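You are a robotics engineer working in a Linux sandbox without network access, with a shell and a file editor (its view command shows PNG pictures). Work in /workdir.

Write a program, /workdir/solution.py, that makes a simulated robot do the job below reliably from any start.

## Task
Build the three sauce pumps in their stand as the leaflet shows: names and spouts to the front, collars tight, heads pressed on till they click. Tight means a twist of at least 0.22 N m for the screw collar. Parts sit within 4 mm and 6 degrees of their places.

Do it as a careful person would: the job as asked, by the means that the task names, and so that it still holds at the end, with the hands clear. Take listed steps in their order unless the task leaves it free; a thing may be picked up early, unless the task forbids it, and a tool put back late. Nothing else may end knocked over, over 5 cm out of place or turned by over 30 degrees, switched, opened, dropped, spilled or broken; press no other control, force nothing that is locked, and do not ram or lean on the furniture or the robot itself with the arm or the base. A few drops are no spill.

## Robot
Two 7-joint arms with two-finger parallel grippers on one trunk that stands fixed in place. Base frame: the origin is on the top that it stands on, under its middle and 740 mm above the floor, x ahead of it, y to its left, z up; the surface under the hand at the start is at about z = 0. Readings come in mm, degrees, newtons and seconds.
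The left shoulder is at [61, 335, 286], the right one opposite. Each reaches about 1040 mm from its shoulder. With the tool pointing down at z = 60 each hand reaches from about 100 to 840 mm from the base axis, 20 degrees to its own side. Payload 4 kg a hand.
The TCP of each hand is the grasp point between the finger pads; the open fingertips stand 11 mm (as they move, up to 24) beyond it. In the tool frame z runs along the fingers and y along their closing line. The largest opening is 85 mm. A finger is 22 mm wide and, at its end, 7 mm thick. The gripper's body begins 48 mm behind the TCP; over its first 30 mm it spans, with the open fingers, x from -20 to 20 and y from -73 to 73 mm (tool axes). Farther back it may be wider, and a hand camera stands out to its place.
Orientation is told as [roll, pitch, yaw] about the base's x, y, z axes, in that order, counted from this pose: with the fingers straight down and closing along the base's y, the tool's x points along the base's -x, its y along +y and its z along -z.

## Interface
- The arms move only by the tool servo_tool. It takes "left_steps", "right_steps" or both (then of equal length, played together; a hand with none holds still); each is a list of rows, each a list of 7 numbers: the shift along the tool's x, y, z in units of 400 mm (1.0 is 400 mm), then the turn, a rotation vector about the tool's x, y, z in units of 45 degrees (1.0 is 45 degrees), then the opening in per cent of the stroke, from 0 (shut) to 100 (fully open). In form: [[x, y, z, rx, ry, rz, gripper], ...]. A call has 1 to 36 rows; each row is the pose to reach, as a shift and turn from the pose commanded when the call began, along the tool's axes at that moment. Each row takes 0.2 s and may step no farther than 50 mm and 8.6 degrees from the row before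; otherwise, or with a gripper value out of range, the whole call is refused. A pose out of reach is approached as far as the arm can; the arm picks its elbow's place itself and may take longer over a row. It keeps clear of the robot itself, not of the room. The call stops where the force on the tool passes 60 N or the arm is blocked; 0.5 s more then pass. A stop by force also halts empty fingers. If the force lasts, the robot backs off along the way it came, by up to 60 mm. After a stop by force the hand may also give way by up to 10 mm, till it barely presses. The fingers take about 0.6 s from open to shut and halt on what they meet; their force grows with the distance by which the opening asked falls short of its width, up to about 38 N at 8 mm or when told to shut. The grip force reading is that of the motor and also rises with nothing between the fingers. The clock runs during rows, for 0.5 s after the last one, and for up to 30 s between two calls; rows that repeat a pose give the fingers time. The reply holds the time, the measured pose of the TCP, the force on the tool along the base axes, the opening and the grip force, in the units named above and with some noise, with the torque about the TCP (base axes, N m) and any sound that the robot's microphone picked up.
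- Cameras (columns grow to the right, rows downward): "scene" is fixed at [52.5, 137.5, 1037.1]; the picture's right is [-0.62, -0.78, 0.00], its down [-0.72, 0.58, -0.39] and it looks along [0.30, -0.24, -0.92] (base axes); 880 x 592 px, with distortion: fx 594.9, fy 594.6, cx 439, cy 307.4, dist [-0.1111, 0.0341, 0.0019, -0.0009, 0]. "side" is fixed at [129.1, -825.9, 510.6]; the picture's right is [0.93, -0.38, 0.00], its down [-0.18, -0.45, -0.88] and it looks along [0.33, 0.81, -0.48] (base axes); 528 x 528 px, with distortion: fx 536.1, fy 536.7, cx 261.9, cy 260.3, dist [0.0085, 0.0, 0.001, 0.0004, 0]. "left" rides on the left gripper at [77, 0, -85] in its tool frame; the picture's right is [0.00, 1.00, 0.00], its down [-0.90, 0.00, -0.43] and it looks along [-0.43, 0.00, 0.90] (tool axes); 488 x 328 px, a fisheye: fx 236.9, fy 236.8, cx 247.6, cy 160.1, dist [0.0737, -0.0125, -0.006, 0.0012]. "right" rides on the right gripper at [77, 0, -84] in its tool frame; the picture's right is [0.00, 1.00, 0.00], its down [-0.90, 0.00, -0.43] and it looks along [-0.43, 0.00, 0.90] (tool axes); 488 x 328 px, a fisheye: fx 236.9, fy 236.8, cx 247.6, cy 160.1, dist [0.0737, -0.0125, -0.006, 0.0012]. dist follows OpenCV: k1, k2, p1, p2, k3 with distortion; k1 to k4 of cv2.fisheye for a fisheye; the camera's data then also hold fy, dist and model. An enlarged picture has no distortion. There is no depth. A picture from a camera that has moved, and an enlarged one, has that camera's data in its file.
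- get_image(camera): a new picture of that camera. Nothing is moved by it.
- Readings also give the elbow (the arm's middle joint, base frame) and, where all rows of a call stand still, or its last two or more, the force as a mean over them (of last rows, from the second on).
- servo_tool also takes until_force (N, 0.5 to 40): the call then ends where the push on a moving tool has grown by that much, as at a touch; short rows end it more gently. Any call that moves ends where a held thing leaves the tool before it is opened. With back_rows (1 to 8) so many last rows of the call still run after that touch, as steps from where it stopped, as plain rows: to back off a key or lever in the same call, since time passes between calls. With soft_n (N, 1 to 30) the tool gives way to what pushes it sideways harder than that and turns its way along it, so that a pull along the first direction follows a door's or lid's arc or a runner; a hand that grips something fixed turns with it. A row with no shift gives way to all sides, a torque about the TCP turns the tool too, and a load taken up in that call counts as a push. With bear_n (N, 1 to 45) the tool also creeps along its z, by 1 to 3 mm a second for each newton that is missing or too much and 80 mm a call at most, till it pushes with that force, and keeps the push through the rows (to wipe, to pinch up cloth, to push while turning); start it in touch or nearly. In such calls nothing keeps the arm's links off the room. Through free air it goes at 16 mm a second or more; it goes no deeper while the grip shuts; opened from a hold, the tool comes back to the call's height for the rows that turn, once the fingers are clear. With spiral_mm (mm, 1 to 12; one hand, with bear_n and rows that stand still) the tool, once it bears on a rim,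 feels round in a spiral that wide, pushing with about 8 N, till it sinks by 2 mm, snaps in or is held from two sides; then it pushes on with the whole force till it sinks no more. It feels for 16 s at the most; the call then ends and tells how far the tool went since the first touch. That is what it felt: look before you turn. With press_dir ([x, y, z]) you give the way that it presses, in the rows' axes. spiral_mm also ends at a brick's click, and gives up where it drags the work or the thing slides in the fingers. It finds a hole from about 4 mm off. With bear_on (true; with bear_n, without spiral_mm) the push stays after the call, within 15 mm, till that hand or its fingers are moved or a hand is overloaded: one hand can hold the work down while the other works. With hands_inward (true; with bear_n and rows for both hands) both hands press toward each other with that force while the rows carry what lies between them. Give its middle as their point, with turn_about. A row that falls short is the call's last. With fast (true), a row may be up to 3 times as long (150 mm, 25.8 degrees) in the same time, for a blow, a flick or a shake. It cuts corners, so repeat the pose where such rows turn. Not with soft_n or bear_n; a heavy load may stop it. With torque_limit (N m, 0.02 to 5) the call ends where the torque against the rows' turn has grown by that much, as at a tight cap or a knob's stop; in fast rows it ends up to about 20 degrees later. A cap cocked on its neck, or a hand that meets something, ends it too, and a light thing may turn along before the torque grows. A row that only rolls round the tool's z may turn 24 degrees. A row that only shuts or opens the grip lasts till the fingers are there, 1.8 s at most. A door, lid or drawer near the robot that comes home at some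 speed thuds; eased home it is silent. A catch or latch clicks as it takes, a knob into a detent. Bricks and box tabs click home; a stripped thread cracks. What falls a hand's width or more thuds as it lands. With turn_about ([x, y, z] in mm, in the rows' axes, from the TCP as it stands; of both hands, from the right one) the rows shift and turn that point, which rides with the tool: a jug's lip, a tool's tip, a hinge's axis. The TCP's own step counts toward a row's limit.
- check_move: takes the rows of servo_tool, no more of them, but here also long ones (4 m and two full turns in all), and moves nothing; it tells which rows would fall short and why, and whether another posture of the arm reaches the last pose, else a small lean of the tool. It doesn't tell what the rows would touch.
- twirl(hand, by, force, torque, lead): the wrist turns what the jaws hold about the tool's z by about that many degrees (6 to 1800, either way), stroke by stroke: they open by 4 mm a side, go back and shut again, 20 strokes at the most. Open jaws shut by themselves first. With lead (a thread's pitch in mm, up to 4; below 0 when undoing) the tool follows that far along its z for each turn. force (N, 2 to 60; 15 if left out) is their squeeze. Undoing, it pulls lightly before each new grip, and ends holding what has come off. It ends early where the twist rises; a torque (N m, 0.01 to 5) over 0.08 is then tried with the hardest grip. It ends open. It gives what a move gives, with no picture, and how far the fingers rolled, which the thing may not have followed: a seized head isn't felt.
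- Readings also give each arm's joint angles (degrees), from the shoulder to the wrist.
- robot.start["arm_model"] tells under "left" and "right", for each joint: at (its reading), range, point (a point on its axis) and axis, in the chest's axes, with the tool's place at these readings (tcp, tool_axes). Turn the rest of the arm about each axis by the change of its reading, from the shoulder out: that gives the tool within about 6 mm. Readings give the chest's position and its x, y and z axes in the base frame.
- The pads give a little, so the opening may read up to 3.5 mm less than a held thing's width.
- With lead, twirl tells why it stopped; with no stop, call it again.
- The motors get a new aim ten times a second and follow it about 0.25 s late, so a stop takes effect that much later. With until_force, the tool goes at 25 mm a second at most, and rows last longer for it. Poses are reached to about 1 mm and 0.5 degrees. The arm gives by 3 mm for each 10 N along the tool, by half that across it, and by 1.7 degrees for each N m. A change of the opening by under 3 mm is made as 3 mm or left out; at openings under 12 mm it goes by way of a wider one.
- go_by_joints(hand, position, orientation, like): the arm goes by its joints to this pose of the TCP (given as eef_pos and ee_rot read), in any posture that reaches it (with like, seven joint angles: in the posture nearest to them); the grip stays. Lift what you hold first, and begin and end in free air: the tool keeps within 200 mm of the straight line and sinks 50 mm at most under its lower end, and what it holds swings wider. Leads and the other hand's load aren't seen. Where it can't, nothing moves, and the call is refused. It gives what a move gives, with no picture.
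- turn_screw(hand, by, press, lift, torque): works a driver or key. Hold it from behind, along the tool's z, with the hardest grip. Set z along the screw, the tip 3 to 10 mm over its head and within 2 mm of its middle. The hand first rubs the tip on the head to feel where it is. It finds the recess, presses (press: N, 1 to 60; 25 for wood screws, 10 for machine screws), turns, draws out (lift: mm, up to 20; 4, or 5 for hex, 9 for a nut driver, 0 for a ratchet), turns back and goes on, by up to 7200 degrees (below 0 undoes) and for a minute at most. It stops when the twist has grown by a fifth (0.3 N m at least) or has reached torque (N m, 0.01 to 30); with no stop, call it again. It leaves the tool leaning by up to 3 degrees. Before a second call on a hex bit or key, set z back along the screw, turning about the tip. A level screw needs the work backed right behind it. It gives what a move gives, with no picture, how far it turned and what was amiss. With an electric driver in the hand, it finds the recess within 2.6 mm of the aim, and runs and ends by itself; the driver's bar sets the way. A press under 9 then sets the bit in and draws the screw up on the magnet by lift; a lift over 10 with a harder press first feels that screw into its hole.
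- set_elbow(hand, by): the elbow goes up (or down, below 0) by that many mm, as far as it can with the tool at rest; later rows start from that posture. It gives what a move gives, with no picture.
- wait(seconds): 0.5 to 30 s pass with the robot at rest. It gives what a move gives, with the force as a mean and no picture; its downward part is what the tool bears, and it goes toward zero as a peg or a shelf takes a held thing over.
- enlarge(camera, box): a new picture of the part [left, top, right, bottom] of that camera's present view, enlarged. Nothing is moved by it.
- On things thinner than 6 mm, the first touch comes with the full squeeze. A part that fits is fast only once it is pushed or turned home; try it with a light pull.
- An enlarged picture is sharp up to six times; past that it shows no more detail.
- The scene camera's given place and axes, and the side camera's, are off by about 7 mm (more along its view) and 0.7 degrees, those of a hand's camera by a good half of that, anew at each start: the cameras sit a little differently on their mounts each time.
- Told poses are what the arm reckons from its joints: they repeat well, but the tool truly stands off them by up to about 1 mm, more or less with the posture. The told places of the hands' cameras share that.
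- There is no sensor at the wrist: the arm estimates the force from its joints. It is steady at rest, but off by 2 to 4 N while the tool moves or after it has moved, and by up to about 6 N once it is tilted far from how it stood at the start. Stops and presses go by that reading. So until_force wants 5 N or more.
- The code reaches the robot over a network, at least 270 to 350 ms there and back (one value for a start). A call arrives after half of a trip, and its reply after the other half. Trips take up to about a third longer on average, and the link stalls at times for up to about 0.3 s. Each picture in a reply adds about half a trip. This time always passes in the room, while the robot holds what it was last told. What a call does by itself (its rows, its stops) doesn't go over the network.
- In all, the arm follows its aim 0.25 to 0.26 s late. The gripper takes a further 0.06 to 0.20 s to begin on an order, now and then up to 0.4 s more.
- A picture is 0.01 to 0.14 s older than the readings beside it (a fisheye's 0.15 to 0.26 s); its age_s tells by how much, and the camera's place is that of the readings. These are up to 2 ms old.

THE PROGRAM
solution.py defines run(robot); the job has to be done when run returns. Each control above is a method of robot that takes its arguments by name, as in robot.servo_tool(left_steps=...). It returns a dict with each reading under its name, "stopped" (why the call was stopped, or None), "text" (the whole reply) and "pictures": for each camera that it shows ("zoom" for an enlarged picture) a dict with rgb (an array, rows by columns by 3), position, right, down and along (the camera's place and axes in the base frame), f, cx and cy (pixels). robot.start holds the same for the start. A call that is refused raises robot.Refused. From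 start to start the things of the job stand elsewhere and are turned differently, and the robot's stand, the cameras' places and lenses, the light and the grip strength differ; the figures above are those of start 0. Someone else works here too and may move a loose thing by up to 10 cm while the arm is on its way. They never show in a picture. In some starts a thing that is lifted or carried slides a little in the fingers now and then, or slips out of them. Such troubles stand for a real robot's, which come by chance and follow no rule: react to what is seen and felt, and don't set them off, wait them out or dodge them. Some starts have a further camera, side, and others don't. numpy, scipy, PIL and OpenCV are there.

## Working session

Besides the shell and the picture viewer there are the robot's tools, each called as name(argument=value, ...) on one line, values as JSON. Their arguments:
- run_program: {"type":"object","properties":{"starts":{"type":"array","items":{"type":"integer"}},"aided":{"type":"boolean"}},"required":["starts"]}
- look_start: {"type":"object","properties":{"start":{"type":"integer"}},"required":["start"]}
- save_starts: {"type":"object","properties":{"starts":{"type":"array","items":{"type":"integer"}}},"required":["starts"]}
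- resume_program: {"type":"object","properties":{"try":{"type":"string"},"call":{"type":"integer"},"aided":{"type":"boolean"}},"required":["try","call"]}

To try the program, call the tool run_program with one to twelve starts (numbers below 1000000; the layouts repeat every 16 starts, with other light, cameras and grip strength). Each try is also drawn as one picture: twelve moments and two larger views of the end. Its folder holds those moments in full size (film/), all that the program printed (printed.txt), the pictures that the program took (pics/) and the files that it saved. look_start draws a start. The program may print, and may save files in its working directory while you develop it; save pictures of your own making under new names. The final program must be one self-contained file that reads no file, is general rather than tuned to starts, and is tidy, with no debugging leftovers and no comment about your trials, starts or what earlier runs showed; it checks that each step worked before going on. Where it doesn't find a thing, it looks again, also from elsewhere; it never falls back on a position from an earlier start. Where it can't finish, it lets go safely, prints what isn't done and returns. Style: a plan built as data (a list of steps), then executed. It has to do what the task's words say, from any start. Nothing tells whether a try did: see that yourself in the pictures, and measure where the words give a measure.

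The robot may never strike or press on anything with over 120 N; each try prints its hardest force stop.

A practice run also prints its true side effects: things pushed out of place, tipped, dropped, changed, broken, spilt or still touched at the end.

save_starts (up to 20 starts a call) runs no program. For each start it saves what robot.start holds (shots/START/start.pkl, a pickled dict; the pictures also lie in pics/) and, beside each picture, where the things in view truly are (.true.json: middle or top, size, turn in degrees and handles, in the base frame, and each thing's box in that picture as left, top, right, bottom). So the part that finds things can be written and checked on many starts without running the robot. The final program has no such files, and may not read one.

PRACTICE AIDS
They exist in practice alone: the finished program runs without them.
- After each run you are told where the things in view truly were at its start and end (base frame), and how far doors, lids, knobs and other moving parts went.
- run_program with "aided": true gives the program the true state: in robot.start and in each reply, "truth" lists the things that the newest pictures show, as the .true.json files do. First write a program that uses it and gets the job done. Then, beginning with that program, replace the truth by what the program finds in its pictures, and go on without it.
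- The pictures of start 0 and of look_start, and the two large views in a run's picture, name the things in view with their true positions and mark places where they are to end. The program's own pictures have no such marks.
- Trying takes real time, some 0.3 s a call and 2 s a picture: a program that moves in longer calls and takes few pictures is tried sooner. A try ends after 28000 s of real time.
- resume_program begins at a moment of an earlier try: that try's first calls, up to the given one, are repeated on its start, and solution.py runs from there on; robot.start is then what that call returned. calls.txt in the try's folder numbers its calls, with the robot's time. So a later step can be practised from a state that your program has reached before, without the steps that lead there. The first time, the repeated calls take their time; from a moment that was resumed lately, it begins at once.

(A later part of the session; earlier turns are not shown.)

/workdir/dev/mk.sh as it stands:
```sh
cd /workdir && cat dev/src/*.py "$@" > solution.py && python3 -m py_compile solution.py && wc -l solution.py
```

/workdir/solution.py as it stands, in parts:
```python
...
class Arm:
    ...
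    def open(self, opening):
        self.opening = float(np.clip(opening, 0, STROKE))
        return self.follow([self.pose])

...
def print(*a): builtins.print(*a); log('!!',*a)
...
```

```bash
cd /workdir; sh dev/mk.sh; awk 'length>120{print FILENAME": "FNR}' solution.py; python3 -m pyflakes solution.py 2>&1 | head; python3 - <<'E'
import ast,re,collections
s=open('/workdir/solution.py').read(); t=ast.parse(s)
words=collections.Counter(re.findall(r'[A-Za-z_][A-Za-z_0-9]*',s))
names=set()
for n in ast.walk(t):
    if isinstance(n,(ast.FunctionDef,ast.ClassDef)): names.add(n.name)
    if isinstance(n,ast.Name) and isinstance(n.ctx,ast.Store): names.add(n.id)
    if isinstance(n,ast.Attribute) and isinstance(n.ctx,ast.Store): names.add(n.attr)
    if isinstance(n,ast.arg): names.add(n.arg)
    if isinstance(n,ast.alias): names.add(n.asname or n.name)
print('used once:',[n for n in names if words[n]<2])
import builtins
loads={n.id for n in ast.walk(t) if isinstance(n,ast.Name) and isinstance(n.ctx,ast.Load)}
print('undefined:',[n for n in loads if n not in names and not hasattr(builtins,n)])
E
grep -n "print(\|open(\|pickle\|truth" solution.py | cut -c1-140; cat dev/src/b_model.py dev/src/c_see.py
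```

```text
1982 solution.py
python3.13: No module named pyflakes
used once: ['run', '__str__']
undefined: ['refusal', 'setback']
1027:    def open(self, opening):
1570:                print(f"{title}: {setback}")
1740:        arm.open(0)
1775:            arm.open(0)
1781:            arm.open(way.opening)
1808:            print(f"{step}: it stops {left():.0f} mm over its seat")
1864:        arm.open(arm.width + 9)
1918:        arm.open(0)
1937:        arm.open(0)
1940:        arm.open(opening)
1982:    print("Not done: " + ", ".join(map(str, todo)) if todo else "All three pumps are built.")


# ---------------------------------------------------------------------------- part models

@dataclass(frozen=True)
class Solid:
    """An upright box with rounded corners, or a cylinder.

    A hollow one is only a rim at z1. Wells are sunk into its top: two half widths, the floor's height, and each y.
    """
    half_x: float
    half_y: float
    z0: float
    z1: float
    corner: float = 0.0
    fillet: float = 0.0
    place: tuple = ()
    hollow: bool = False
    drawn: bool = True
    wells: tuple = ()

    @lru_cache(None)
    def pose(self):
        return frame(*self.place)

    def in_well(self, points):
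        (half_x, half_y, floor, *middles), (x, y, z) = self.wells, points.T
        return (np.abs(x) < half_x) & (np.abs(y[:, None] - middles).min(1) < half_y) & (z > floor)

    @lru_cache(None)
    def outline(self, step):
        """Points round the cross-section and their outward normals."""
        core = np.array([self.half_x - self.corner, self.half_y - self.corner, 0])
        points, normals = [], []
        for quarter in range(4):
            axes = frame(yaw=90 * quarter)[:3, :3]
            out, along = np.abs(axes.T @ core)[:2]
            count, arc = round(2 * along / step), round(1.57 * self.corner / min(step, 1.5))
            for s in (np.arange(count) + 0.5) / max(count, 1):
                points.append(axes @ [out + self.corner, along * (2 * s - 1), 0])
                normals.append(axes[:, 0])
            for s in (np.arange(arc) + 0.5) / max(arc, 1) * np.pi / 2:
                normals.append(axes @ [np.cos(s), np.sin(s), 0])
                points.append(axes @ [out, along, 0] + self.corner * normals[-1])
        return np.array(points), np.array(normals)

    def edges(self, eye, step):
        """Points and tangents of the edges that face an eye, both in the part's frame."""
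        eye = moved(inv(self.pose()), eye)
        outline, normals = self.outline(step)
        up = np.sign(self.z1 - self.z0)
        points, tangents = [], []
        for z, sign in ((self.z1, up),) if self.hollow else ((self.z1, up), (self.z0, -up)):
            core = outline - self.fillet * normals + [0, 0, z - sign * self.fillet]
            side, cap = ((eye - core) * normals).sum(1), (eye[2] - core[:, 2]) * sign
            seen = cap > 0 if self.hollow else (side * cap < 0) | ((cap > 0) & (self.fillet < 1.3))
            side, cap = np.where(side * cap < 0, np.abs([side, cap]), 1.0)
            bulge = unit(cap[:, None] * normals + side[:, None] * [0, 0, sign])
            points.append((core + self.fillet * bulge)[seen])
            tangents.append(np.cross([0, 0, 1], normals[seen]))
        heights = np.arange(self.z0 + self.fillet + 1, self.z1 - self.fillet - 1, step)
        for signs in () if self.hollow else itertools.product((1, -1), (1, -1), (0,)):
            core = np.multiply(signs, [self.half_x - self.corner, self.half_y - self.corner, 0])
            across = unit(np.cross([0, 0, 1], eye - core))
            if across[0] * across[1] * signs[0] * signs[1] > 0:
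                points.append(core + self.corner * np.abs(across) * signs + np.outer(heights, [0, 0, 1]))
                tangents.append(np.tile([0.0, 0, 1], (len(heights), 1)))
        return moved(self.pose(), np.vstack(points)), np.vstack(tangents) @ self.pose()[:3, :3].T

    def hides(self, points, eye):
        """Which points, in the part's frame, have this solid between them and the eye."""
        local, centre = inv(self.pose()), [0, 0, (self.z0 + self.z1) / 2]
        start = moved(local, points) - centre
        ray = (eye - points) @ local[:3, :3].T + 1e-9
        shrink = 0.3 + 0.4 * self.fillet
        half = np.array([self.half_x, self.half_y, (self.z1 - self.z0) / 2]) - shrink
        radius = np.hypot(self.half_x - self.corner, self.half_y - self.corner) + self.corner - shrink
        one, two = (-half - start) / ray, (half - start) / ray
        length = (ray[:, :2] ** 2).sum(1)
        middle = -(start[:, :2] * ray[:, :2]).sum(1) / length
        chord = np.sqrt(np.maximum(middle ** 2 - ((start[:, :2] ** 2).sum(1) - radius ** 2) / length, 0))
        enter = np.maximum(np.minimum(one, two).max(1), middle - chord).clip(0)
        leave = np.minimum(np.maximum(one, two).min(1), middle + chord).clip(None, 1)
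        if self.wells:
            first, last = (self.in_well(centre + start + share[:, None] * ray) for share in (enter, leave))
            return (enter < leave) & ~(first & last)
        return enter < leave

    @lru_cache(None)
    def cloud(self, step):
        """Points all over the surface, in the part's frame."""
        spread = lambda low, high: np.linspace(low, high, int((high - low) / step) + 2)
        xs, ys = spread(-self.half_x, self.half_x), spread(-self.half_y, self.half_y)
        grid = np.stack(np.meshgrid(xs, ys, spread(self.z0, self.z1), indexing="ij"), -1)
        shell = np.ones(grid.shape[:3], bool)
        shell[1:-1, 1:-1, 1:-1] = False
        points = grid[shell]
        core = np.array([self.half_x, self.half_y]) - self.corner
        inner = np.clip(points[:, :2], -core, core)
        outer = points[:, :2] - inner
        points[:, :2] = inner + unit(outer) * np.minimum(norm(outer, axis=1), self.corner)[:, None]
        if self.wells:
            points[self.in_well(points), 2] = self.wells[2]
        return moved(self.pose(), points)


def rod(radius, z0, z1, **options):
    return Solid(radius, radius, z0, z1, radius, **options)


def rim(radius, z, **options):
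    return rod(radius, z - 1, z, hollow=True, **options)


def sheet(low, high, half_width, **options):
    """A rectangle on the leaflet, measured up its slope."""
    x, _, z = moved(frame(z=6, pitch=60.5), np.array([-(low + high) / 2, 0, 0]))
    return Solid((high - low) / 2, half_width, -2, 0, place=(x, 0, z, 0, 60.5), **options)


def gripper(width):
    """The hand, in the tool frame, with its fingers this far apart."""
    tip = fingertip(width)
    solids = [Solid(36, 44, -150, -72, 25), Solid(14, 14, -100, -70, place=(77, 0)),
              Solid(25, 16, -125, -92, place=(55, 0)), rod(48, -320, -150),
              Solid(25, 30, -190, -145, place=(65, 0)), Solid(20, 40, -80, -48)]
    for sign in (1, -1):
        span = lambda half_x, y0, y1, z0, z1: Solid(half_x, (y1 - y0) / 2, z0, z1,
                                                    place=(0, sign * (y0 + y1) / 2))
        knuckle = 64 + width / 9
        solids += [span(11, width / 2, width / 2 + 7, tip - 8, tip),
                   span(11, width / 2, width / 2 + 14, tip - 38, tip - 8),
                   span(20, width / 2 + 2, width / 2 + 14, tip - 58, tip - 38),
                   span(14, width / 2 + 14, width / 2 + 31, tip - 58, tip - 42),
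                   span(20, 10, max(40, width / 2 + 14), -85, tip - 58),
                   span(14, 10, (width / 2 + 31 + knuckle) / 2, tip - 70, tip - 58),
                   span(14, 10, knuckle, -85, tip - 70)]
    return tuple(solids)


def fingertip(width):
    """How far the fingertips stand beyond the TCP."""
    return np.sqrt(57.5 ** 2 - (width / 2 - 5.5) ** 2) - 33


PITCH, COLUMN = 88.0, 100.7
POCKET_X, POCKET_FLOOR = -26.3, 8.0
RECESS_X, RECESS_FLOOR = 39.3, 6.0
LEDGES = (RECESS_FLOOR, 13.0, 26.0)  # the levels of the stand

SHAPES = {
    "stand": (Solid(39.5, 135, 0, 26, place=(-26.5, 0), wells=(29.3, 29.3, POCKET_FLOOR, -PITCH, 0, PITCH)),
              Solid(26.5, 135, 0, 13, place=(39.5, 0), wells=(20.5, 126.5, RECESS_FLOOR, 0)),
              Solid(20.5, 126.5, RECESS_FLOOR, 13, place=(RECESS_X, 0), hollow=True),
              *(Solid(29.3, 29.3, POCKET_FLOOR, 26, place=(POCKET_X, y), hollow=True)
                for y in (-PITCH, 0, PITCH))),
    "crock": (Solid(28, 28, 0, 62, 4, 4), rod(18.75, 60, 78, fillet=0.5), rim(16, 78)),
    "barrel": (rod(4, 0, 33), rod(11, 38, 59), rod(14.75, 63, 68, drawn=False), rod(18.2, 68, 70.2),
               rod(10.1, 70.2, 88.7), rim(9.2, 90), rim(7.5, 90), rim(6.45, 88.7)),
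    "collar": (rod(23.6, 0, 15.5), rim(22.1, 17), rim(11.25, 17), rod(20.3, 14, 0, hollow=True)),
    "plunger": (rod(6, 0, 42.1), rod(4, 42.1, 49), rim(3, 50)),
    "head": (rod(13, 0, 17), rim(11.5, 19.2), rod(3.75, 13, 52.9, place=(0, 0, 14.05, 0, 90.6)),
             rod(3.75, 0, 9.7, place=(52.9, 0, 12.5, 0, 140))),
    "pan": (Solid(18, 124, 0, 17, 4, 1.5), Solid(19, 125, 16.5, 18, 4), Solid(17, 123, 2, 18, 2, hollow=True)),
    "plunger rack": (Solid(16, 95, 0, 18),),
    "barrel rack": (Solid(23, 95, 0, 74), *(rim(16, 74, place=(0, y)) for y in (-66, 0, 66))),
    "leaflet": (sheet(0, 300, 210), sheet(8, 270, 201.5, hollow=True), sheet(94, 182, 201.5, hollow=True),
                sheet(94, 270, COLUMN, hollow=True)),
}
SHAPES["full rack"] = SHAPES["plunger rack"] + tuple(
    rod(radius, z0, z1, place=(0, y)) for y in (-66, 0, 66) for radius, z0, z1 in ((6, 18, 47), (4, 47, 55)))
SYMMETRY = {"stand": 360, "crock": 90, "barrel": 0, "collar": 0, "plunger": 0, "head": 360, "pan": 180,
            "plunger rack": 180, "full rack": 180, "barrel rack": 180}
ROUND = [kind for kind, period in SYMMETRY.items() if not period]


@dataclass(eq=False)
class Part:
    """A thing on the table. Its frame has z up its axis and x toward its front.

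    Its score is 0 while it is lost; misses are the poses at which it was looked for in vain.
    """
    kind: str
    pose: np.ndarray
    score: float = 0.0
    name: str = ""
    tone: tuple = (0.0, -0.25, 0.35)
    misses: tuple = ()

    @property
    def solids(self):
        return SHAPES[self.kind]

    def cloud(self, step):
        return moved(self.pose, cloud_of(self.solids, step))

    def share_in(self, other):
        """The share of this part's surface that lies within another part."""
        if other.kind == self.kind:
            if norm((other.cloud(100) - self.cloud(100)).mean(0)) < max(0.7 * self.solids[0].half_x, 8):
                return 1.0
        points = moved(inv(other.pose), self.cloud(6))
        return np.any([solid.hides(points, points + 0.01) for solid in other.solids if not solid.hollow],
                      axis=0).mean()


@lru_cache(64)
def cloud_of(solids, step):
    return np.vstack([solid.cloud(step) for solid in solids if not solid.hollow])


# -------------------------------------------------------------------------------- seeing

FLAT, UPRIGHT, FREE = (0, 1, 5), (0, 1, 2, 5), (0, 1, 2, 3, 4, 5)


class View:
    """An undistorted picture, with the hand that took it. mount corrects the told camera pose.

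    Its tones are the logarithms of brightness, redness and blueness, packed as whole numbers.
    """

    STEPS = np.float32(4096)

    def __init__(self, picture, mount, tool, width):
        self.told, self.mount = np.eye(4), mount
        self.told[:3] = np.array([picture[key] for key in ("right", "down", "along", "position")]).T
        self.f, self.centre = picture["f"], np.array([picture["cx"], picture["cy"]])
        self.tool, self.width = tool, width
        self.hand = [moved(tool, solid.cloud(100)) for solid in gripper(round(width))[5:]]
        self.mask, self.masked_for = None, 0
        self.size = np.array(picture["rgb"].shape[1::-1])
        light = np.log(np.sqrt(cv2.GaussianBlur(np.float32(picture["rgb"]) ** 2, (0, 0), 0.8)) + 30)
        tones = light @ np.float32([[0.33, 2, 0], [0.34, -2, -2], [0.33, 0, 2]])
        slopes = [cv2.Sobel(tones, -1, dx, 1 - dx, scale=1 / 8) for dx in (1, 0)]
        self.noise = float(np.median(norm(np.dstack(slopes), axis=2))) + 0.002
        self.packed = np.int16(tones * self.STEPS)

    @property
    def pose(self):
        return self.told @ self.mount

    def project(self, points):
        local = moved(inv(self.pose), points)
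        return local[..., :2] / np.maximum(local[..., 2:], 1) * self.f + self.centre

    def sample(self, image, pixels):
        pixels = np.float32(pixels).reshape(len(pixels), -1, 2)
        return cv2.remap(image, pixels, None, cv2.INTER_LINEAR, borderMode=cv2.BORDER_REPLICATE)

    def tones(self, pixels):
        return self.sample(self.packed, pixels) / self.STEPS

    def shows(self, points, parts=()):
        """Which points lie in the picture and behind neither the hand nor one of the parts."""
        pixels = self.project(points)
        seen = ((pixels > 3) & (pixels < self.size - 4)).all(1)
        eye = self.pose[:3, 3]
        if seen.any():
            x, y, z = moved(inv(self.tool), points[seen]).T
            between_pads = (np.abs(y) < self.width / 2 + 0.5) & (x > -0.9 * z - 45)
            seen[seen] = between_pads | (self.sample(self.clear(), pixels[seen])[:, 0] > 0)
        for part in parts:
            local = inv(part.pose)
            for solid in part.solids:
                if seen.any() and not solid.hollow:
                    seen[seen] = ~solid.hides(moved(local, points[seen]), moved(local, eye))
        return seen

    def clear(self):
        """A mask of the picture without the hand."""
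        if np.abs(self.mount - self.masked_for).max() > 0.5:
            self.mask, self.masked_for = np.ones(self.size[::-1], np.uint8), self.mount.copy()
            for corners in self.hand:
                hull = cv2.convexHull(np.int32(self.project(corners)))
                cv2.fillConvexPoly(self.mask, hull, 0)
                cv2.polylines(self.mask, [hull], True, 0, int(self.f / 50) + 1)
        return self.mask

    def edges(self, part, parts, step):
        """The part's visible edge points, their picture normals, and pixels per mm of shift."""
        eye = moved(inv(part.pose), self.pose[:3, 3])
        found = [solid.edges(eye, step) for solid in part.solids if solid.drawn]
        points = moved(part.pose, np.vstack([points for points, _ in found]))
        tangents = np.vstack([tangents for _, tangents in found]) @ part.pose[:3, :3].T
        seen = self.shows(points, {part, *parts})
        points, tangents = points[seen], tangents[seen]
        pixels = self.project(points)
        normals = unit(self.project(points + 0.1 * tangents) - pixels)[:, ::-1] * [1, -1]
        gains = ((self.project(points[:, None] + 0.1 * np.eye(3)) - pixels[:, None])
                 * normals[:, None]).sum(2) * 10
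        return points, pixels, normals, gains

    def match(self, pixels, normals, reach):
        """For each edge point, the offset to the best picture edge within reach, and its merit."""
        steps = np.linspace(-1, 1, 25)
        line = pixels[:, None] + (steps[:, None] * (normals * reach[:, None])[:, None])
        forth, aside = 0.8 * normals[:, None], 0.8 * normals[:, None, ::-1] * [1, -1]
        a, b, c, d = (self.tones(line + i * forth + j * aside) for i in (1, -1) for j in (1, -1))
        across, along = norm(a + b - c - d, axis=2) / 3.2, norm(a - b + c - d, axis=2) / 3.2
        merit = across ** 2 / (across ** 2 + 6 * along ** 2 + (2 * self.noise) ** 2)
        linear = across * np.exp(0.6 * (a + b + c + d)[..., 0])
        before, here, after = linear[:, :-2], linear[:, 1:-1], linear[:, 2:]
        peaks = (here > before) & (here >= after)
        best = np.argmax(peaks * (merit * across ** 0.3 * np.exp(-1.5 * steps ** 2))[:, 1:-1], axis=1)
        pick = np.arange(len(best)), best
        fraction = 0.5 * (before - after)[pick] / np.minimum((before - 2 * here + after)[pick], -1e-9)
        return ((steps[best + 1] + np.clip(fraction, -0.5, 0.5) / 12) * reach,
                (peaks * merit[:, 1:-1])[pick])


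def fit(parts, views, others=(), reaches=(4, 2.5, 1.5, 1, 1), freedom=FLAT, axes=None, mount=None):
    """Moves parts (and a camera's mount, if given) till their edges lie on the pictures' edges.

    The parts move in the given degrees of freedom of `axes`, or else of a level frame at
    their middle. Each part's score is the share of its visible edges that the pictures show.
    """
    count = 6 * len(parts) + 6
    for reach in reaches:
        free = [6 * i + j for i in range(len(parts)) for j in freedom]
        if mount is not None:
            free += range(count - 6, count if reach < 5 else count - 3)
        normal, pull = np.eye(count) * 0.3, np.zeros(count)
        pivots = [frame(*part.cloud(100).mean(0)) if axes is None else axes for part in parts]
        for i, (part, pivot) in enumerate(zip(parts, pivots)):
            met = total = 0.0
            for view in views:
                points, pixels, normals, gains = view.edges(part, [*parts, *others], step_for(part))
                if len(points) < 8:
                    continue
                scale = norm(gains, axis=1)
                span = np.maximum(reach * scale, 2.5)
                offsets, merit = view.match(pixels, normals, span)
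                rows = np.zeros((len(points), count))
                rows[:, 6 * i:6 * i + 6] = leverage(pivot, points, gains)
                if view.mount is mount:
                    rows[:, -6:] = -leverage(view.pose, points, gains)
                weights = merit / (1 + (offsets / (0.35 * span)) ** 2) / (1 + (0.3 * scale) ** 2)
                normal += (rows.T * weights) @ rows
                pull += (rows.T * weights) @ offsets
                met += (scale * merit * np.exp(-(offsets / (1.2 + 0.5 * scale)) ** 2)).sum()
                total += scale.sum()
            part.score = met / (total + 10)
        change = np.zeros(count)
        change[free] = np.linalg.solve(normal[np.ix_(free, free)], pull[free])
        for i, (part, pivot) in enumerate(zip(parts, pivots)):
            pose = pivot @ twist(change[6 * i:6 * i + 6]) @ inv(pivot) @ part.pose
            part.pose = pose @ frame(yaw=-yaw_of(inv(part.pose) @ pose)) if part.kind in ROUND else pose
        if mount is not None:
            mount[:] = mount @ twist(change[-6:])


def leverage(pivot, points, gains):
    """Pixels that edge points move for each mm and degree of motion in a pivot's axes."""
    turns = np.radians(np.cross(points - pivot[:3, 3], gains))
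    return np.hstack([gains @ pivot[:3, :3], turns @ pivot[:3, :3]])


def step_for(part):
    return float(np.clip(round(max(solid.half_y for solid in part.solids) / 14), 1, 6))


def best_fit(part, views, others, starts, allowed=bool, **options):
    """A copy of the part, fitted from the best of several starting poses. One that isn't allowed scores 0."""
    copies = [replace(part, pose=start) for start in starts]
    for copy in copies:
        fit([copy], views, [other for other in others if other is not part], **options)
        copy.score *= allowed(copy)
    return max(copies, key=lambda copy: copy.score)


def near(pose, spread):
    return [frame(x, y) @ pose for x, y in spread * np.array([[0, 0], [1, 0], [-1, 0], [0, 1], [0, -1]])]


def tilted(pose):
    return [pose @ frame(z=40) @ twist([0, 0, 0, *turn[:2, 3], 0]) @ frame(z=-40) for turn in near(frame(), 7)]


def all_near(pose, spread, step=1.2):
    return [frame(x, y) @ pose for x, y in itertools.product(np.arange(-spread, spread + 0.1, step), repeat=2)]


def calibrate(mount, parts, views):
    """Finds how a camera truly sits on its hand, from views of the same parts all round."""
    results = []
    for shift in np.vstack([np.zeros(3), np.diag([5, 5, 8]), np.diag([-5, -5, -8])]):
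        mount[:], copies = frame(*shift), [replace(part) for part in parts]
        fit(copies, views, reaches=(16, 12, 12, 8, 8, 6, 4, 3, 2, 1.5, 1, 1), mount=mount)
        results.append((sum(copy.score for copy in copies), mount.copy(), copies))
    _, mount[:], copies = max(results, key=lambda result: result[0])
    for part, copy in zip(parts, copies):
        part.pose = copy.pose if copy.score > 0.4 else part.pose
```

```bash
cd /workdir; cat dev/src/c_seek.py dev/src/c_sfind.py
```

```text
class Sweep:
    """Edge directions in level planes over a square of the table, merged from several views."""

    def __init__(self, views, centre, half, cell):
        self.views, self.cell, self.planes = views, cell, {}
        self.corner, self.size = np.asarray(centre[:2]) - half, cv2.getOptimalDFTSize(int(2 * half / cell))

    def plane(self, z):
        """The spectrum of the edge directions at one height, as complex numbers of double angle."""
        if z not in self.planes:
            total, weights = np.zeros((self.size,) * 2, np.complex64), np.zeros((self.size,) * 2, np.float32)
            grid = np.array([[self.cell, 0, self.corner[0]], [0, self.cell, self.corner[1]], [0, 0, z], [0, 0, 1]])
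            for view in self.views:
                warp = np.c_[np.diag([view.f, view.f, 0])[:, :2], [*view.centre, 1]] @ inv(view.pose)[:3] @ grid
                level = lambda image, size: cv2.warpPerspective(
                    image, warp, size, flags=cv2.INTER_LINEAR | cv2.WARP_INVERSE_MAP)
                depth = np.float32(warp[2, 2] + warp[2, 0] * np.arange(self.size)
                                   + warp[2, 1] * np.arange(self.size)[:, None])
                valid = cv2.erode(level(view.clear(), depth.shape), None, iterations=2) * (depth > 40) * (depth < 900)
                x, y, width, height = cv2.boundingRect(valid)
                if min(width, height) < 5:
                    continue
                cut = np.s_[y:y + height, x:x + width]
                pixels = view.f * self.cell / np.maximum(depth[cut], 40)
                blur = float(np.median(pixels)) / 2
                tones = cv2.GaussianBlur(view.packed, (0, 0), blur) if blur > 0.8 else view.packed
                tones = level(tones, (x + width, y + height))[cut] / View.STEPS
                slope = cv2.Sobel(tones, -1, 1, 0, scale=1 / 8) + 1j * cv2.Sobel(tones, -1, 0, 1, scale=1 / 8)
                energy = (np.abs(slope) ** 2).sum(2)
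                weight = valid[cut] * np.minimum(pixels, 1.5) ** 2
                total[cut] += weight * (slope ** 2).sum(2) / (
                    (energy + cv2.dilate(energy, None)) / 2 + 9 * view.noise ** 2 * np.minimum(pixels, 2) ** 2)
                weights[cut] += weight
            self.planes[z] = fft.fft2(total / (weights + 0.1))
        return self.planes[z]

    def search(self, kind, rest, count):
        """The likeliest poses of a part that lies as `rest` does, anywhere and at any yaw."""
        eye, model = moved(inv(rest), np.array([1, 2, 3000.0])), Part(kind, rest)
        found = [solid.edges(eye, self.cell) for solid in model.solids if solid.drawn]
        points, tangents = (np.vstack(column) for column in zip(*found))
        seen = ~np.any([solid.hides(points, eye) for solid in model.solids if not solid.hollow], axis=0)
        points, tangents = moved(rest, points[seen]), tangents[seen] @ rest[:3, :3].T
        spots, lines = points @ [1, 1j, 0] / self.cell, -(tangents @ [1, 1j, 0]) ** 2
        levels = np.rint(points[:, 2] / 3).astype(int) * 3
        period = SYMMETRY[kind] if abs(rest[2, 2]) > 0.99 else 360
        yaws = np.linspace(0, period, int(np.radians(period) * np.abs(spots).max() / 2.5) + 1, endpoint=False)
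        best, best_yaw = np.full((self.size,) * 2, -1.0), np.zeros((self.size,) * 2)
        for yaw in yaws:
            turn, spectrum = np.exp(1j * np.radians(yaw)), 0
            for z in np.unique(levels):
                stencil, at = np.zeros((self.size,) * 2, np.complex64), spots[levels == z] * turn
                cells = tuple(np.rint([at.imag, at.real]).astype(int) % self.size)
                np.add.at(stencil, cells, lines[levels == z] * turn ** 2)
                spectrum = spectrum + self.plane(z) * fft.fft2(stencil).conj()
            score = fft.ifft2(spectrum).real / len(points)
            best_yaw[score > best], best = yaw, np.maximum(best, score)
        rows, columns = np.nonzero(best == cv2.dilate(best, None, iterations=int(10 / self.cell)))
        order = np.argsort(-best[rows, columns])[:count]
        return [Part(kind, frame(*(self.corner + self.cell * np.array([column, row])), yaw=best_yaw[row, column])
                     @ rest, best[row, column]) for row, column in zip(rows[order], columns[order])]


def shades(part, views, parts):
    """For each view that shows a part: its tones less the table's round it, and a weight."""
    surface = part.cloud(3 * step_for(part))
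    middle = surface.mean(0) * [1, 1, 0]
    spokes = surface * [1, 1, 0] - middle
    rings = [middle + spokes + gap * unit(spokes) for gap in (25, 90)]
    for view in views:
        own, inner, outer = (points[view.shows(points, {part, *parts})] for points in (surface, *rings))
        table = inner if len(inner) > len(outer) / 4 else outer
        if min(len(own), len(table)) > 5:
            tones = [view.tones(view.project(points))[:, 0] for points in (own, table)]
            yield tones[0] - np.median(tones[1], axis=0), len(own) * view.f / norm(view.pose[:3, 3] - middle)


def tint(part, views, parts=(), measure=lambda tones: np.median(tones, axis=0)):
    """A part's median brightness, redness and blueness, or three other measures of its tones."""
    found = [(measure(tones), weight) for tones, weight in shades(part, views, parts)]
    return sum((value * weight for value, weight in found), np.zeros(3)) / sum((weight for _, weight in found), 1e-9)


@dataclass(frozen=True)
class Stock:
    """How many of a kind the kit has, and what tells one from the things round it."""
    count: int
    cell: float
    score: float
    light: tuple = (-9, 9)


STOCK = {"pan": Stock(1, 3, 0.3, (-9, -0.15)), "crock": Stock(3, 1.5, 0.3), "barrel rack": Stock(1, 3, 0.35),
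         "full rack": Stock(1, 3, 0.28), "collar": Stock(3, 1.5, 0.36, (-9, -0.2)),
         "barrel": Stock(3, 1.5, 0.34, (-0.35, 9)), "head": Stock(3, 1.5, 0.34, (-9, -0.2)),
         "plunger": Stock(3, 1.0, 0.34, (-0.35, 9))}
SAUCES = ("steak", "chili", "mustard")
RACKED, NAME_BAND = 5.0, (28, 54)


def find(kind, sweep, known, rests=(frame(),)):
    """Parts of a kind that a sweep shows and that aren't known yet, the clearest first."""
    stock, found = STOCK[kind], []
    leaflets = [part for part in known if part.kind == "leaflet"]
    candidates = [best_fit(part, sweep.views, [other for other in known if part.share_in(other) == 0],
                           look_alikes(part), reaches=(4, 2, 2))
                  for rest in rests for part in sweep.search(kind, rest, stock.count + 5)]
    for part in sorted(candidates, key=lambda part: -part.score):
        part.tone = tint(part, sweep.views, known)
        if is_likely(part, [*known, *found]) and not any(lies_behind(part, leaflet) for leaflet in leaflets):
            part.name = name_of(part, sweep.views, known)
            found.append(part)
    return found


def sauciness(tones):
    """How brown, red and yellow some tones are, counted from the table's. A glossy side also mirrors the ground."""
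    light, red, blue = tones.T
    chili, mustard = np.clip([4 * (red + 0.4 * blue - 0.2), 4 * (-blue - 0.6 * red - 0.12)], 0, 1)
    return np.array([np.clip(5 * (0.8 * red - light - 0.17), 0, 1) * (1 - chili) * (1 - mustard), chili, mustard])


def name_of(part, views, known):
    """A crock goes by the sauce whose colour it has, any other part by its kind."""
    if part.kind != "crock":
        return part.kind
    return SAUCES[np.argmax(tint(part, views, known, lambda tones: sauciness(tones).mean(1)))]


def is_faint(part):
    """Whether a part is hard to make out: a lying plunger mirrors the table."""
    return part.kind == "plunger" and lean_of(part.pose) > 60


def look_alikes(part):
    """A part's pose and those it may be mistaken for: a lying plunger's length is all one, but for its stem."""
    if not is_faint(part):
        return [part.pose]
    return [part.pose @ frame(z=shift) @ flip for shift in (0, 8, -8) for flip in (frame(), frame(z=50, roll=180))]


def lengthwise_error(pan, views, known):
    """How far along its length a pan lies from its pose, if clearly so: it is lighter just beyond its true ends."""
    def contrast(shift):
        copy, total = replace(pan, pose=pan.pose @ frame(0, shift)), -4.0 * (abs(shift) > 4)
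        for view in views:
            points, pixels, normals, gains = view.edges(copy, known, 3.0)
            if len(points):
                outward = gains @ pan.pose[:3, 1] * np.sign(moved(inv(copy.pose), points)[:, 1])
                total += outward @ (view.tones(pixels + 2 * normals) - view.tones(pixels - 2 * normals))[:, 0, 0]
        return total

    error = max(range(-30, 31), key=contrast)
    return error if abs(error) > 4 else 0


def is_likely(part, known):
    """Whether a fitted part is clear enough, as light as its kind, and in a place of its own."""
    stock = STOCK[part.kind]
    return (part.score > stock.score and stock.light[0] < part.tone[0] < stock.light[1]
            and all(part.share_in(other) + other.share_in(part) < 0.3 for other in known))


def find_at(part, views, known, poses):
    """Copies of a part that the views show at or near some poses."""
    copies = [best_fit(part, views, known, near(pose, 4), freedom=UPRIGHT) for pose in poses]
    return [copy for copy in copies if copy.score > 0.5 and is_likely(replace(copy, tone=tint(copy, views, known)), [])]


def likeness(part, tones):
    """How like a part some tones are, counted from the table's. A black part takes its hue from what it lies on."""
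    if part.kind == "crock":
        return sauciness(tones)[SAUCES.index(part.name)]
    if STOCK[part.kind].light[1] < 0:
        return np.clip(-2 * tones[:, 0] - 0.6, 0, 1)
    return np.exp(-(norm((tones - part.tone) * [0.6, 1, 1], axis=1) / 0.3) ** 2)


def likeness_map(part, views, known, corner, cell):
    """For a block of cells over the table, how well the views agree that a part's tone is there.

    A line of sight doesn't count if it ends on a known thing other than the stand, which is the first of them.
    """
    votes, counts = np.zeros((2, 91, 91, 30))
    for view, level in itertools.product(views, range(votes.shape[2])):
        spots = corner + cell * np.insert(np.indices(votes.shape[:2]).reshape(2, -1).T, 2, level, axis=1)
        eye = view.pose[:3, 3]
        ends = eye + (spots - eye) * eye[2] / (eye[2] - spots[0, 2])
        seen = view.shows(ends, known[1:]) & view.shows(spots, known[:1])
        table = seen & view.shows(ends, known[:1])
        if table.sum() > 150:
            tones = view.tones(view.project(spots))[:, 0]
            votes[..., level] += (seen * likeness(part, tones - np.median(tones[table], axis=0))).reshape(91, 91)
            counts[..., level] += seen.reshape(91, 91)
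    return (votes / (counts + 1)) ** 2


def find_fallen(part, views, known, room):
    """Copies of a part that has come to rest anyhow near where it was: found by its tone, then by its edges."""
    cell, corner = 4.0, np.r_[part.pose[:2, 3] - 180, 2]
    chances = likeness_map(part, views, known, corner, cell)
    blobs = ndimage.gaussian_filter(chances, 4.5 if part.kind == "crock" else 2, mode="constant")
    spots = corner + cell * np.argwhere((blobs == ndimage.maximum_filter(blobs, 9)) & (blobs > 0.01))
    spots = sorted(spots[room.fall(spots[:, None]) < 60],
                   key=lambda spot: -blobs[tuple(np.int32((spot - corner) / cell))])
    surface, random, found = cloud_of(part.solids, 6), np.random.default_rng(), []
    for spot in spots[:3]:
        poses = np.tile(np.eye(4), (4000, 1, 1))
        poses[:, :3, :3] = Rotation.random(len(poses), random).as_matrix()
        poses[:, :3, 3] = random.normal(spot, 8, (len(poses), 3)) - poses[:, :3, :3] @ surface.mean(0)
        clouds = np.array([moved(pose, surface) for pose in poses])
        falls = np.outer(room.fall(clouds), [0, 0, 1])
        poses[:, :3, 3] -= falls
        merit = ndimage.map_coordinates(chances, ((clouds - falls[:, None] - corner) / cell).T, order=1).mean(0)
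        found.append(fit_at_rest(part, views, known, poses[np.argsort(-merit)[:40]], room))
    return [copy for copy in found if is_likely(copy, known) and name_of(copy, views, known) == part.name]


def find_rolled(part, views, known, room):
    """A copy of a sighted part, fitted as if it lay along the same line, but rolled over or propped up."""
    surface, flatter = part.cloud(6), np.array([1, 1, 0.8])
    x, y, z = unit(np.linalg.eigh(np.cov((surface * flatter).T))[1][:, -1] / flatter)
    line = frame(*surface.mean(0), *np.degrees([np.arctan2(y, x), -np.arcsin(z)]))
    poses = [line @ frame(pitch=pitch, roll=roll) @ inv(line) @ part.pose
             for pitch in (0, 18, -18) for roll in range(0, 360, 30)]
    if part.kind == "crock":  # nearly a cube, whose neck may be on any side
        poses = [part.pose @ frame(0, 0, 31, yaw, pitch) @ frame(z=-31)
                 for yaw in range(0, 360, 90) for pitch in (0, 15, 75, 90, 105, 165, 180)]
    starts = [raised(pose, -room.fall(replace(part, pose=pose).cloud(3))) for pose in poses]
    return fit_at_rest(part, views, known, starts, room)


def fit_at_rest(part, views, known, starts, room):
    """A copy of a part, fitted in any attitude in which it rests on something; a round one with its x downward."""
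    rough = best_fit(part, views, known, starts, room.bears, freedom=FREE, reaches=(9, 7, 5, 4, 3, 2, 1.5))
    found = best_fit(part, views, known, tilted(rough.pose), room.bears, freedom=FREE, reaches=(6, 4, 2.5, 1.5, 1.5))
    if part.kind in ROUND:
        found.pose = found.pose @ frame(yaw=np.degrees(np.arctan2(-found.pose[2, 1], -found.pose[2, 0])))
    return found


def lies_behind(part, leaflet):
    x, y = (inv(leaflet.pose) @ part.pose)[:2, 3]
    return x < (0 if abs(y) < leaflet.solids[0].half_y else -Room.WALL_DEPTH)


def find_stand(views, centre=(400, -200), half=700):
    """The stand: pale, and bluer than the table all over. Its pockets alone would fit either way round."""
    stands = [Part("stand", found.pose @ flip, name="stand")
              for found in Sweep(views, centre, half, 4).search("stand", frame(), 4)
              for flip in (frame(), frame(2 * POCKET_X, yaw=180))]
    for stand in stands:
        fit([stand], views, reaches=(8, 5, 3, 2))
    return max(stands, key=lambda stand: stand.score + 0.5 * tint(stand, views)[2])


def find_leaflet(stand, views):
    """The leaflet, which leans back behind the stand. Its panels alone would also fit a column aside."""
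    starts = [frame(stand.pose[0, 3] + x, stand.pose[1, 3] + y, yaw=180)
              for x in (80, 105, 130, 155) for y in (-75, -45, -15, 15, 45, 75)]
    leaflet = best_fit(Part("leaflet", None, name="leaflet"), views, [stand], starts, reaches=(20, 12, 7, 4))
    for shifts in ((-COLUMN, 0, COLUMN), (-7, 0, 7)):
        starts = [leaflet.pose @ frame(x, y, yaw=yaw) for x in (-6, 0, 6) for y in shifts for yaw in (-2, 0, 2)]
        leaflet = best_fit(leaflet, views, [stand], starts, reaches=(10, 6, 4, 3, 2))
    return leaflet


def find_kit(stand, views):
    """Everything of the kit that the views show round the stand."""
    kit = [stand, find_leaflet(stand, views)]
    sweeps = {cell: Sweep(views, stand.pose[:2, 3] - [30, 0], 540, cell) for cell in (1.5, 3)}
    for kind, stock in STOCK.items():
        for part in find(kind, sweeps[stock.cell], kit) if kind != "plunger" else ():
            if sum(other.name == part.name for other in kit) < (1 if kind == "crock" else stock.count):
                kit.append(part)
    for rack in [part for part in kit if part.kind == "full rack"]:
        rack.kind = rack.name = "plunger rack"
        kit += [Part("plunger", rack.pose @ frame(0, y, RACKED), 0.5, "plunger") for y in (-66, 0, 66)]
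    return kit


def lettering(face, view, parts):
    """How strongly a crock's face, given as the crock's frame turned to it, shows upright strokes."""
    grid = np.stack(np.meshgrid(28.0, np.arange(-19, 19, 0.4), np.arange(*NAME_BAND, 0.8)), -1)[:, 0]
    points = moved(face, grid)
    if view.shows(points[::4, ::3].reshape(-1, 3), parts).mean() < 0.7:
        return np.nan
    patch = cv2.GaussianBlur(view.tones(view.project(points)), (0, 0), 1.2)
    return float(np.median(np.abs(patch[3:] - patch[:-3]).sum(2).max(1)))
```

```bash
cd /workdir; cp solution.py dev/solution_v14.py; cp -r dev/src dev/src_v14; pgrep -af python | head
```

```text
(no output)
```

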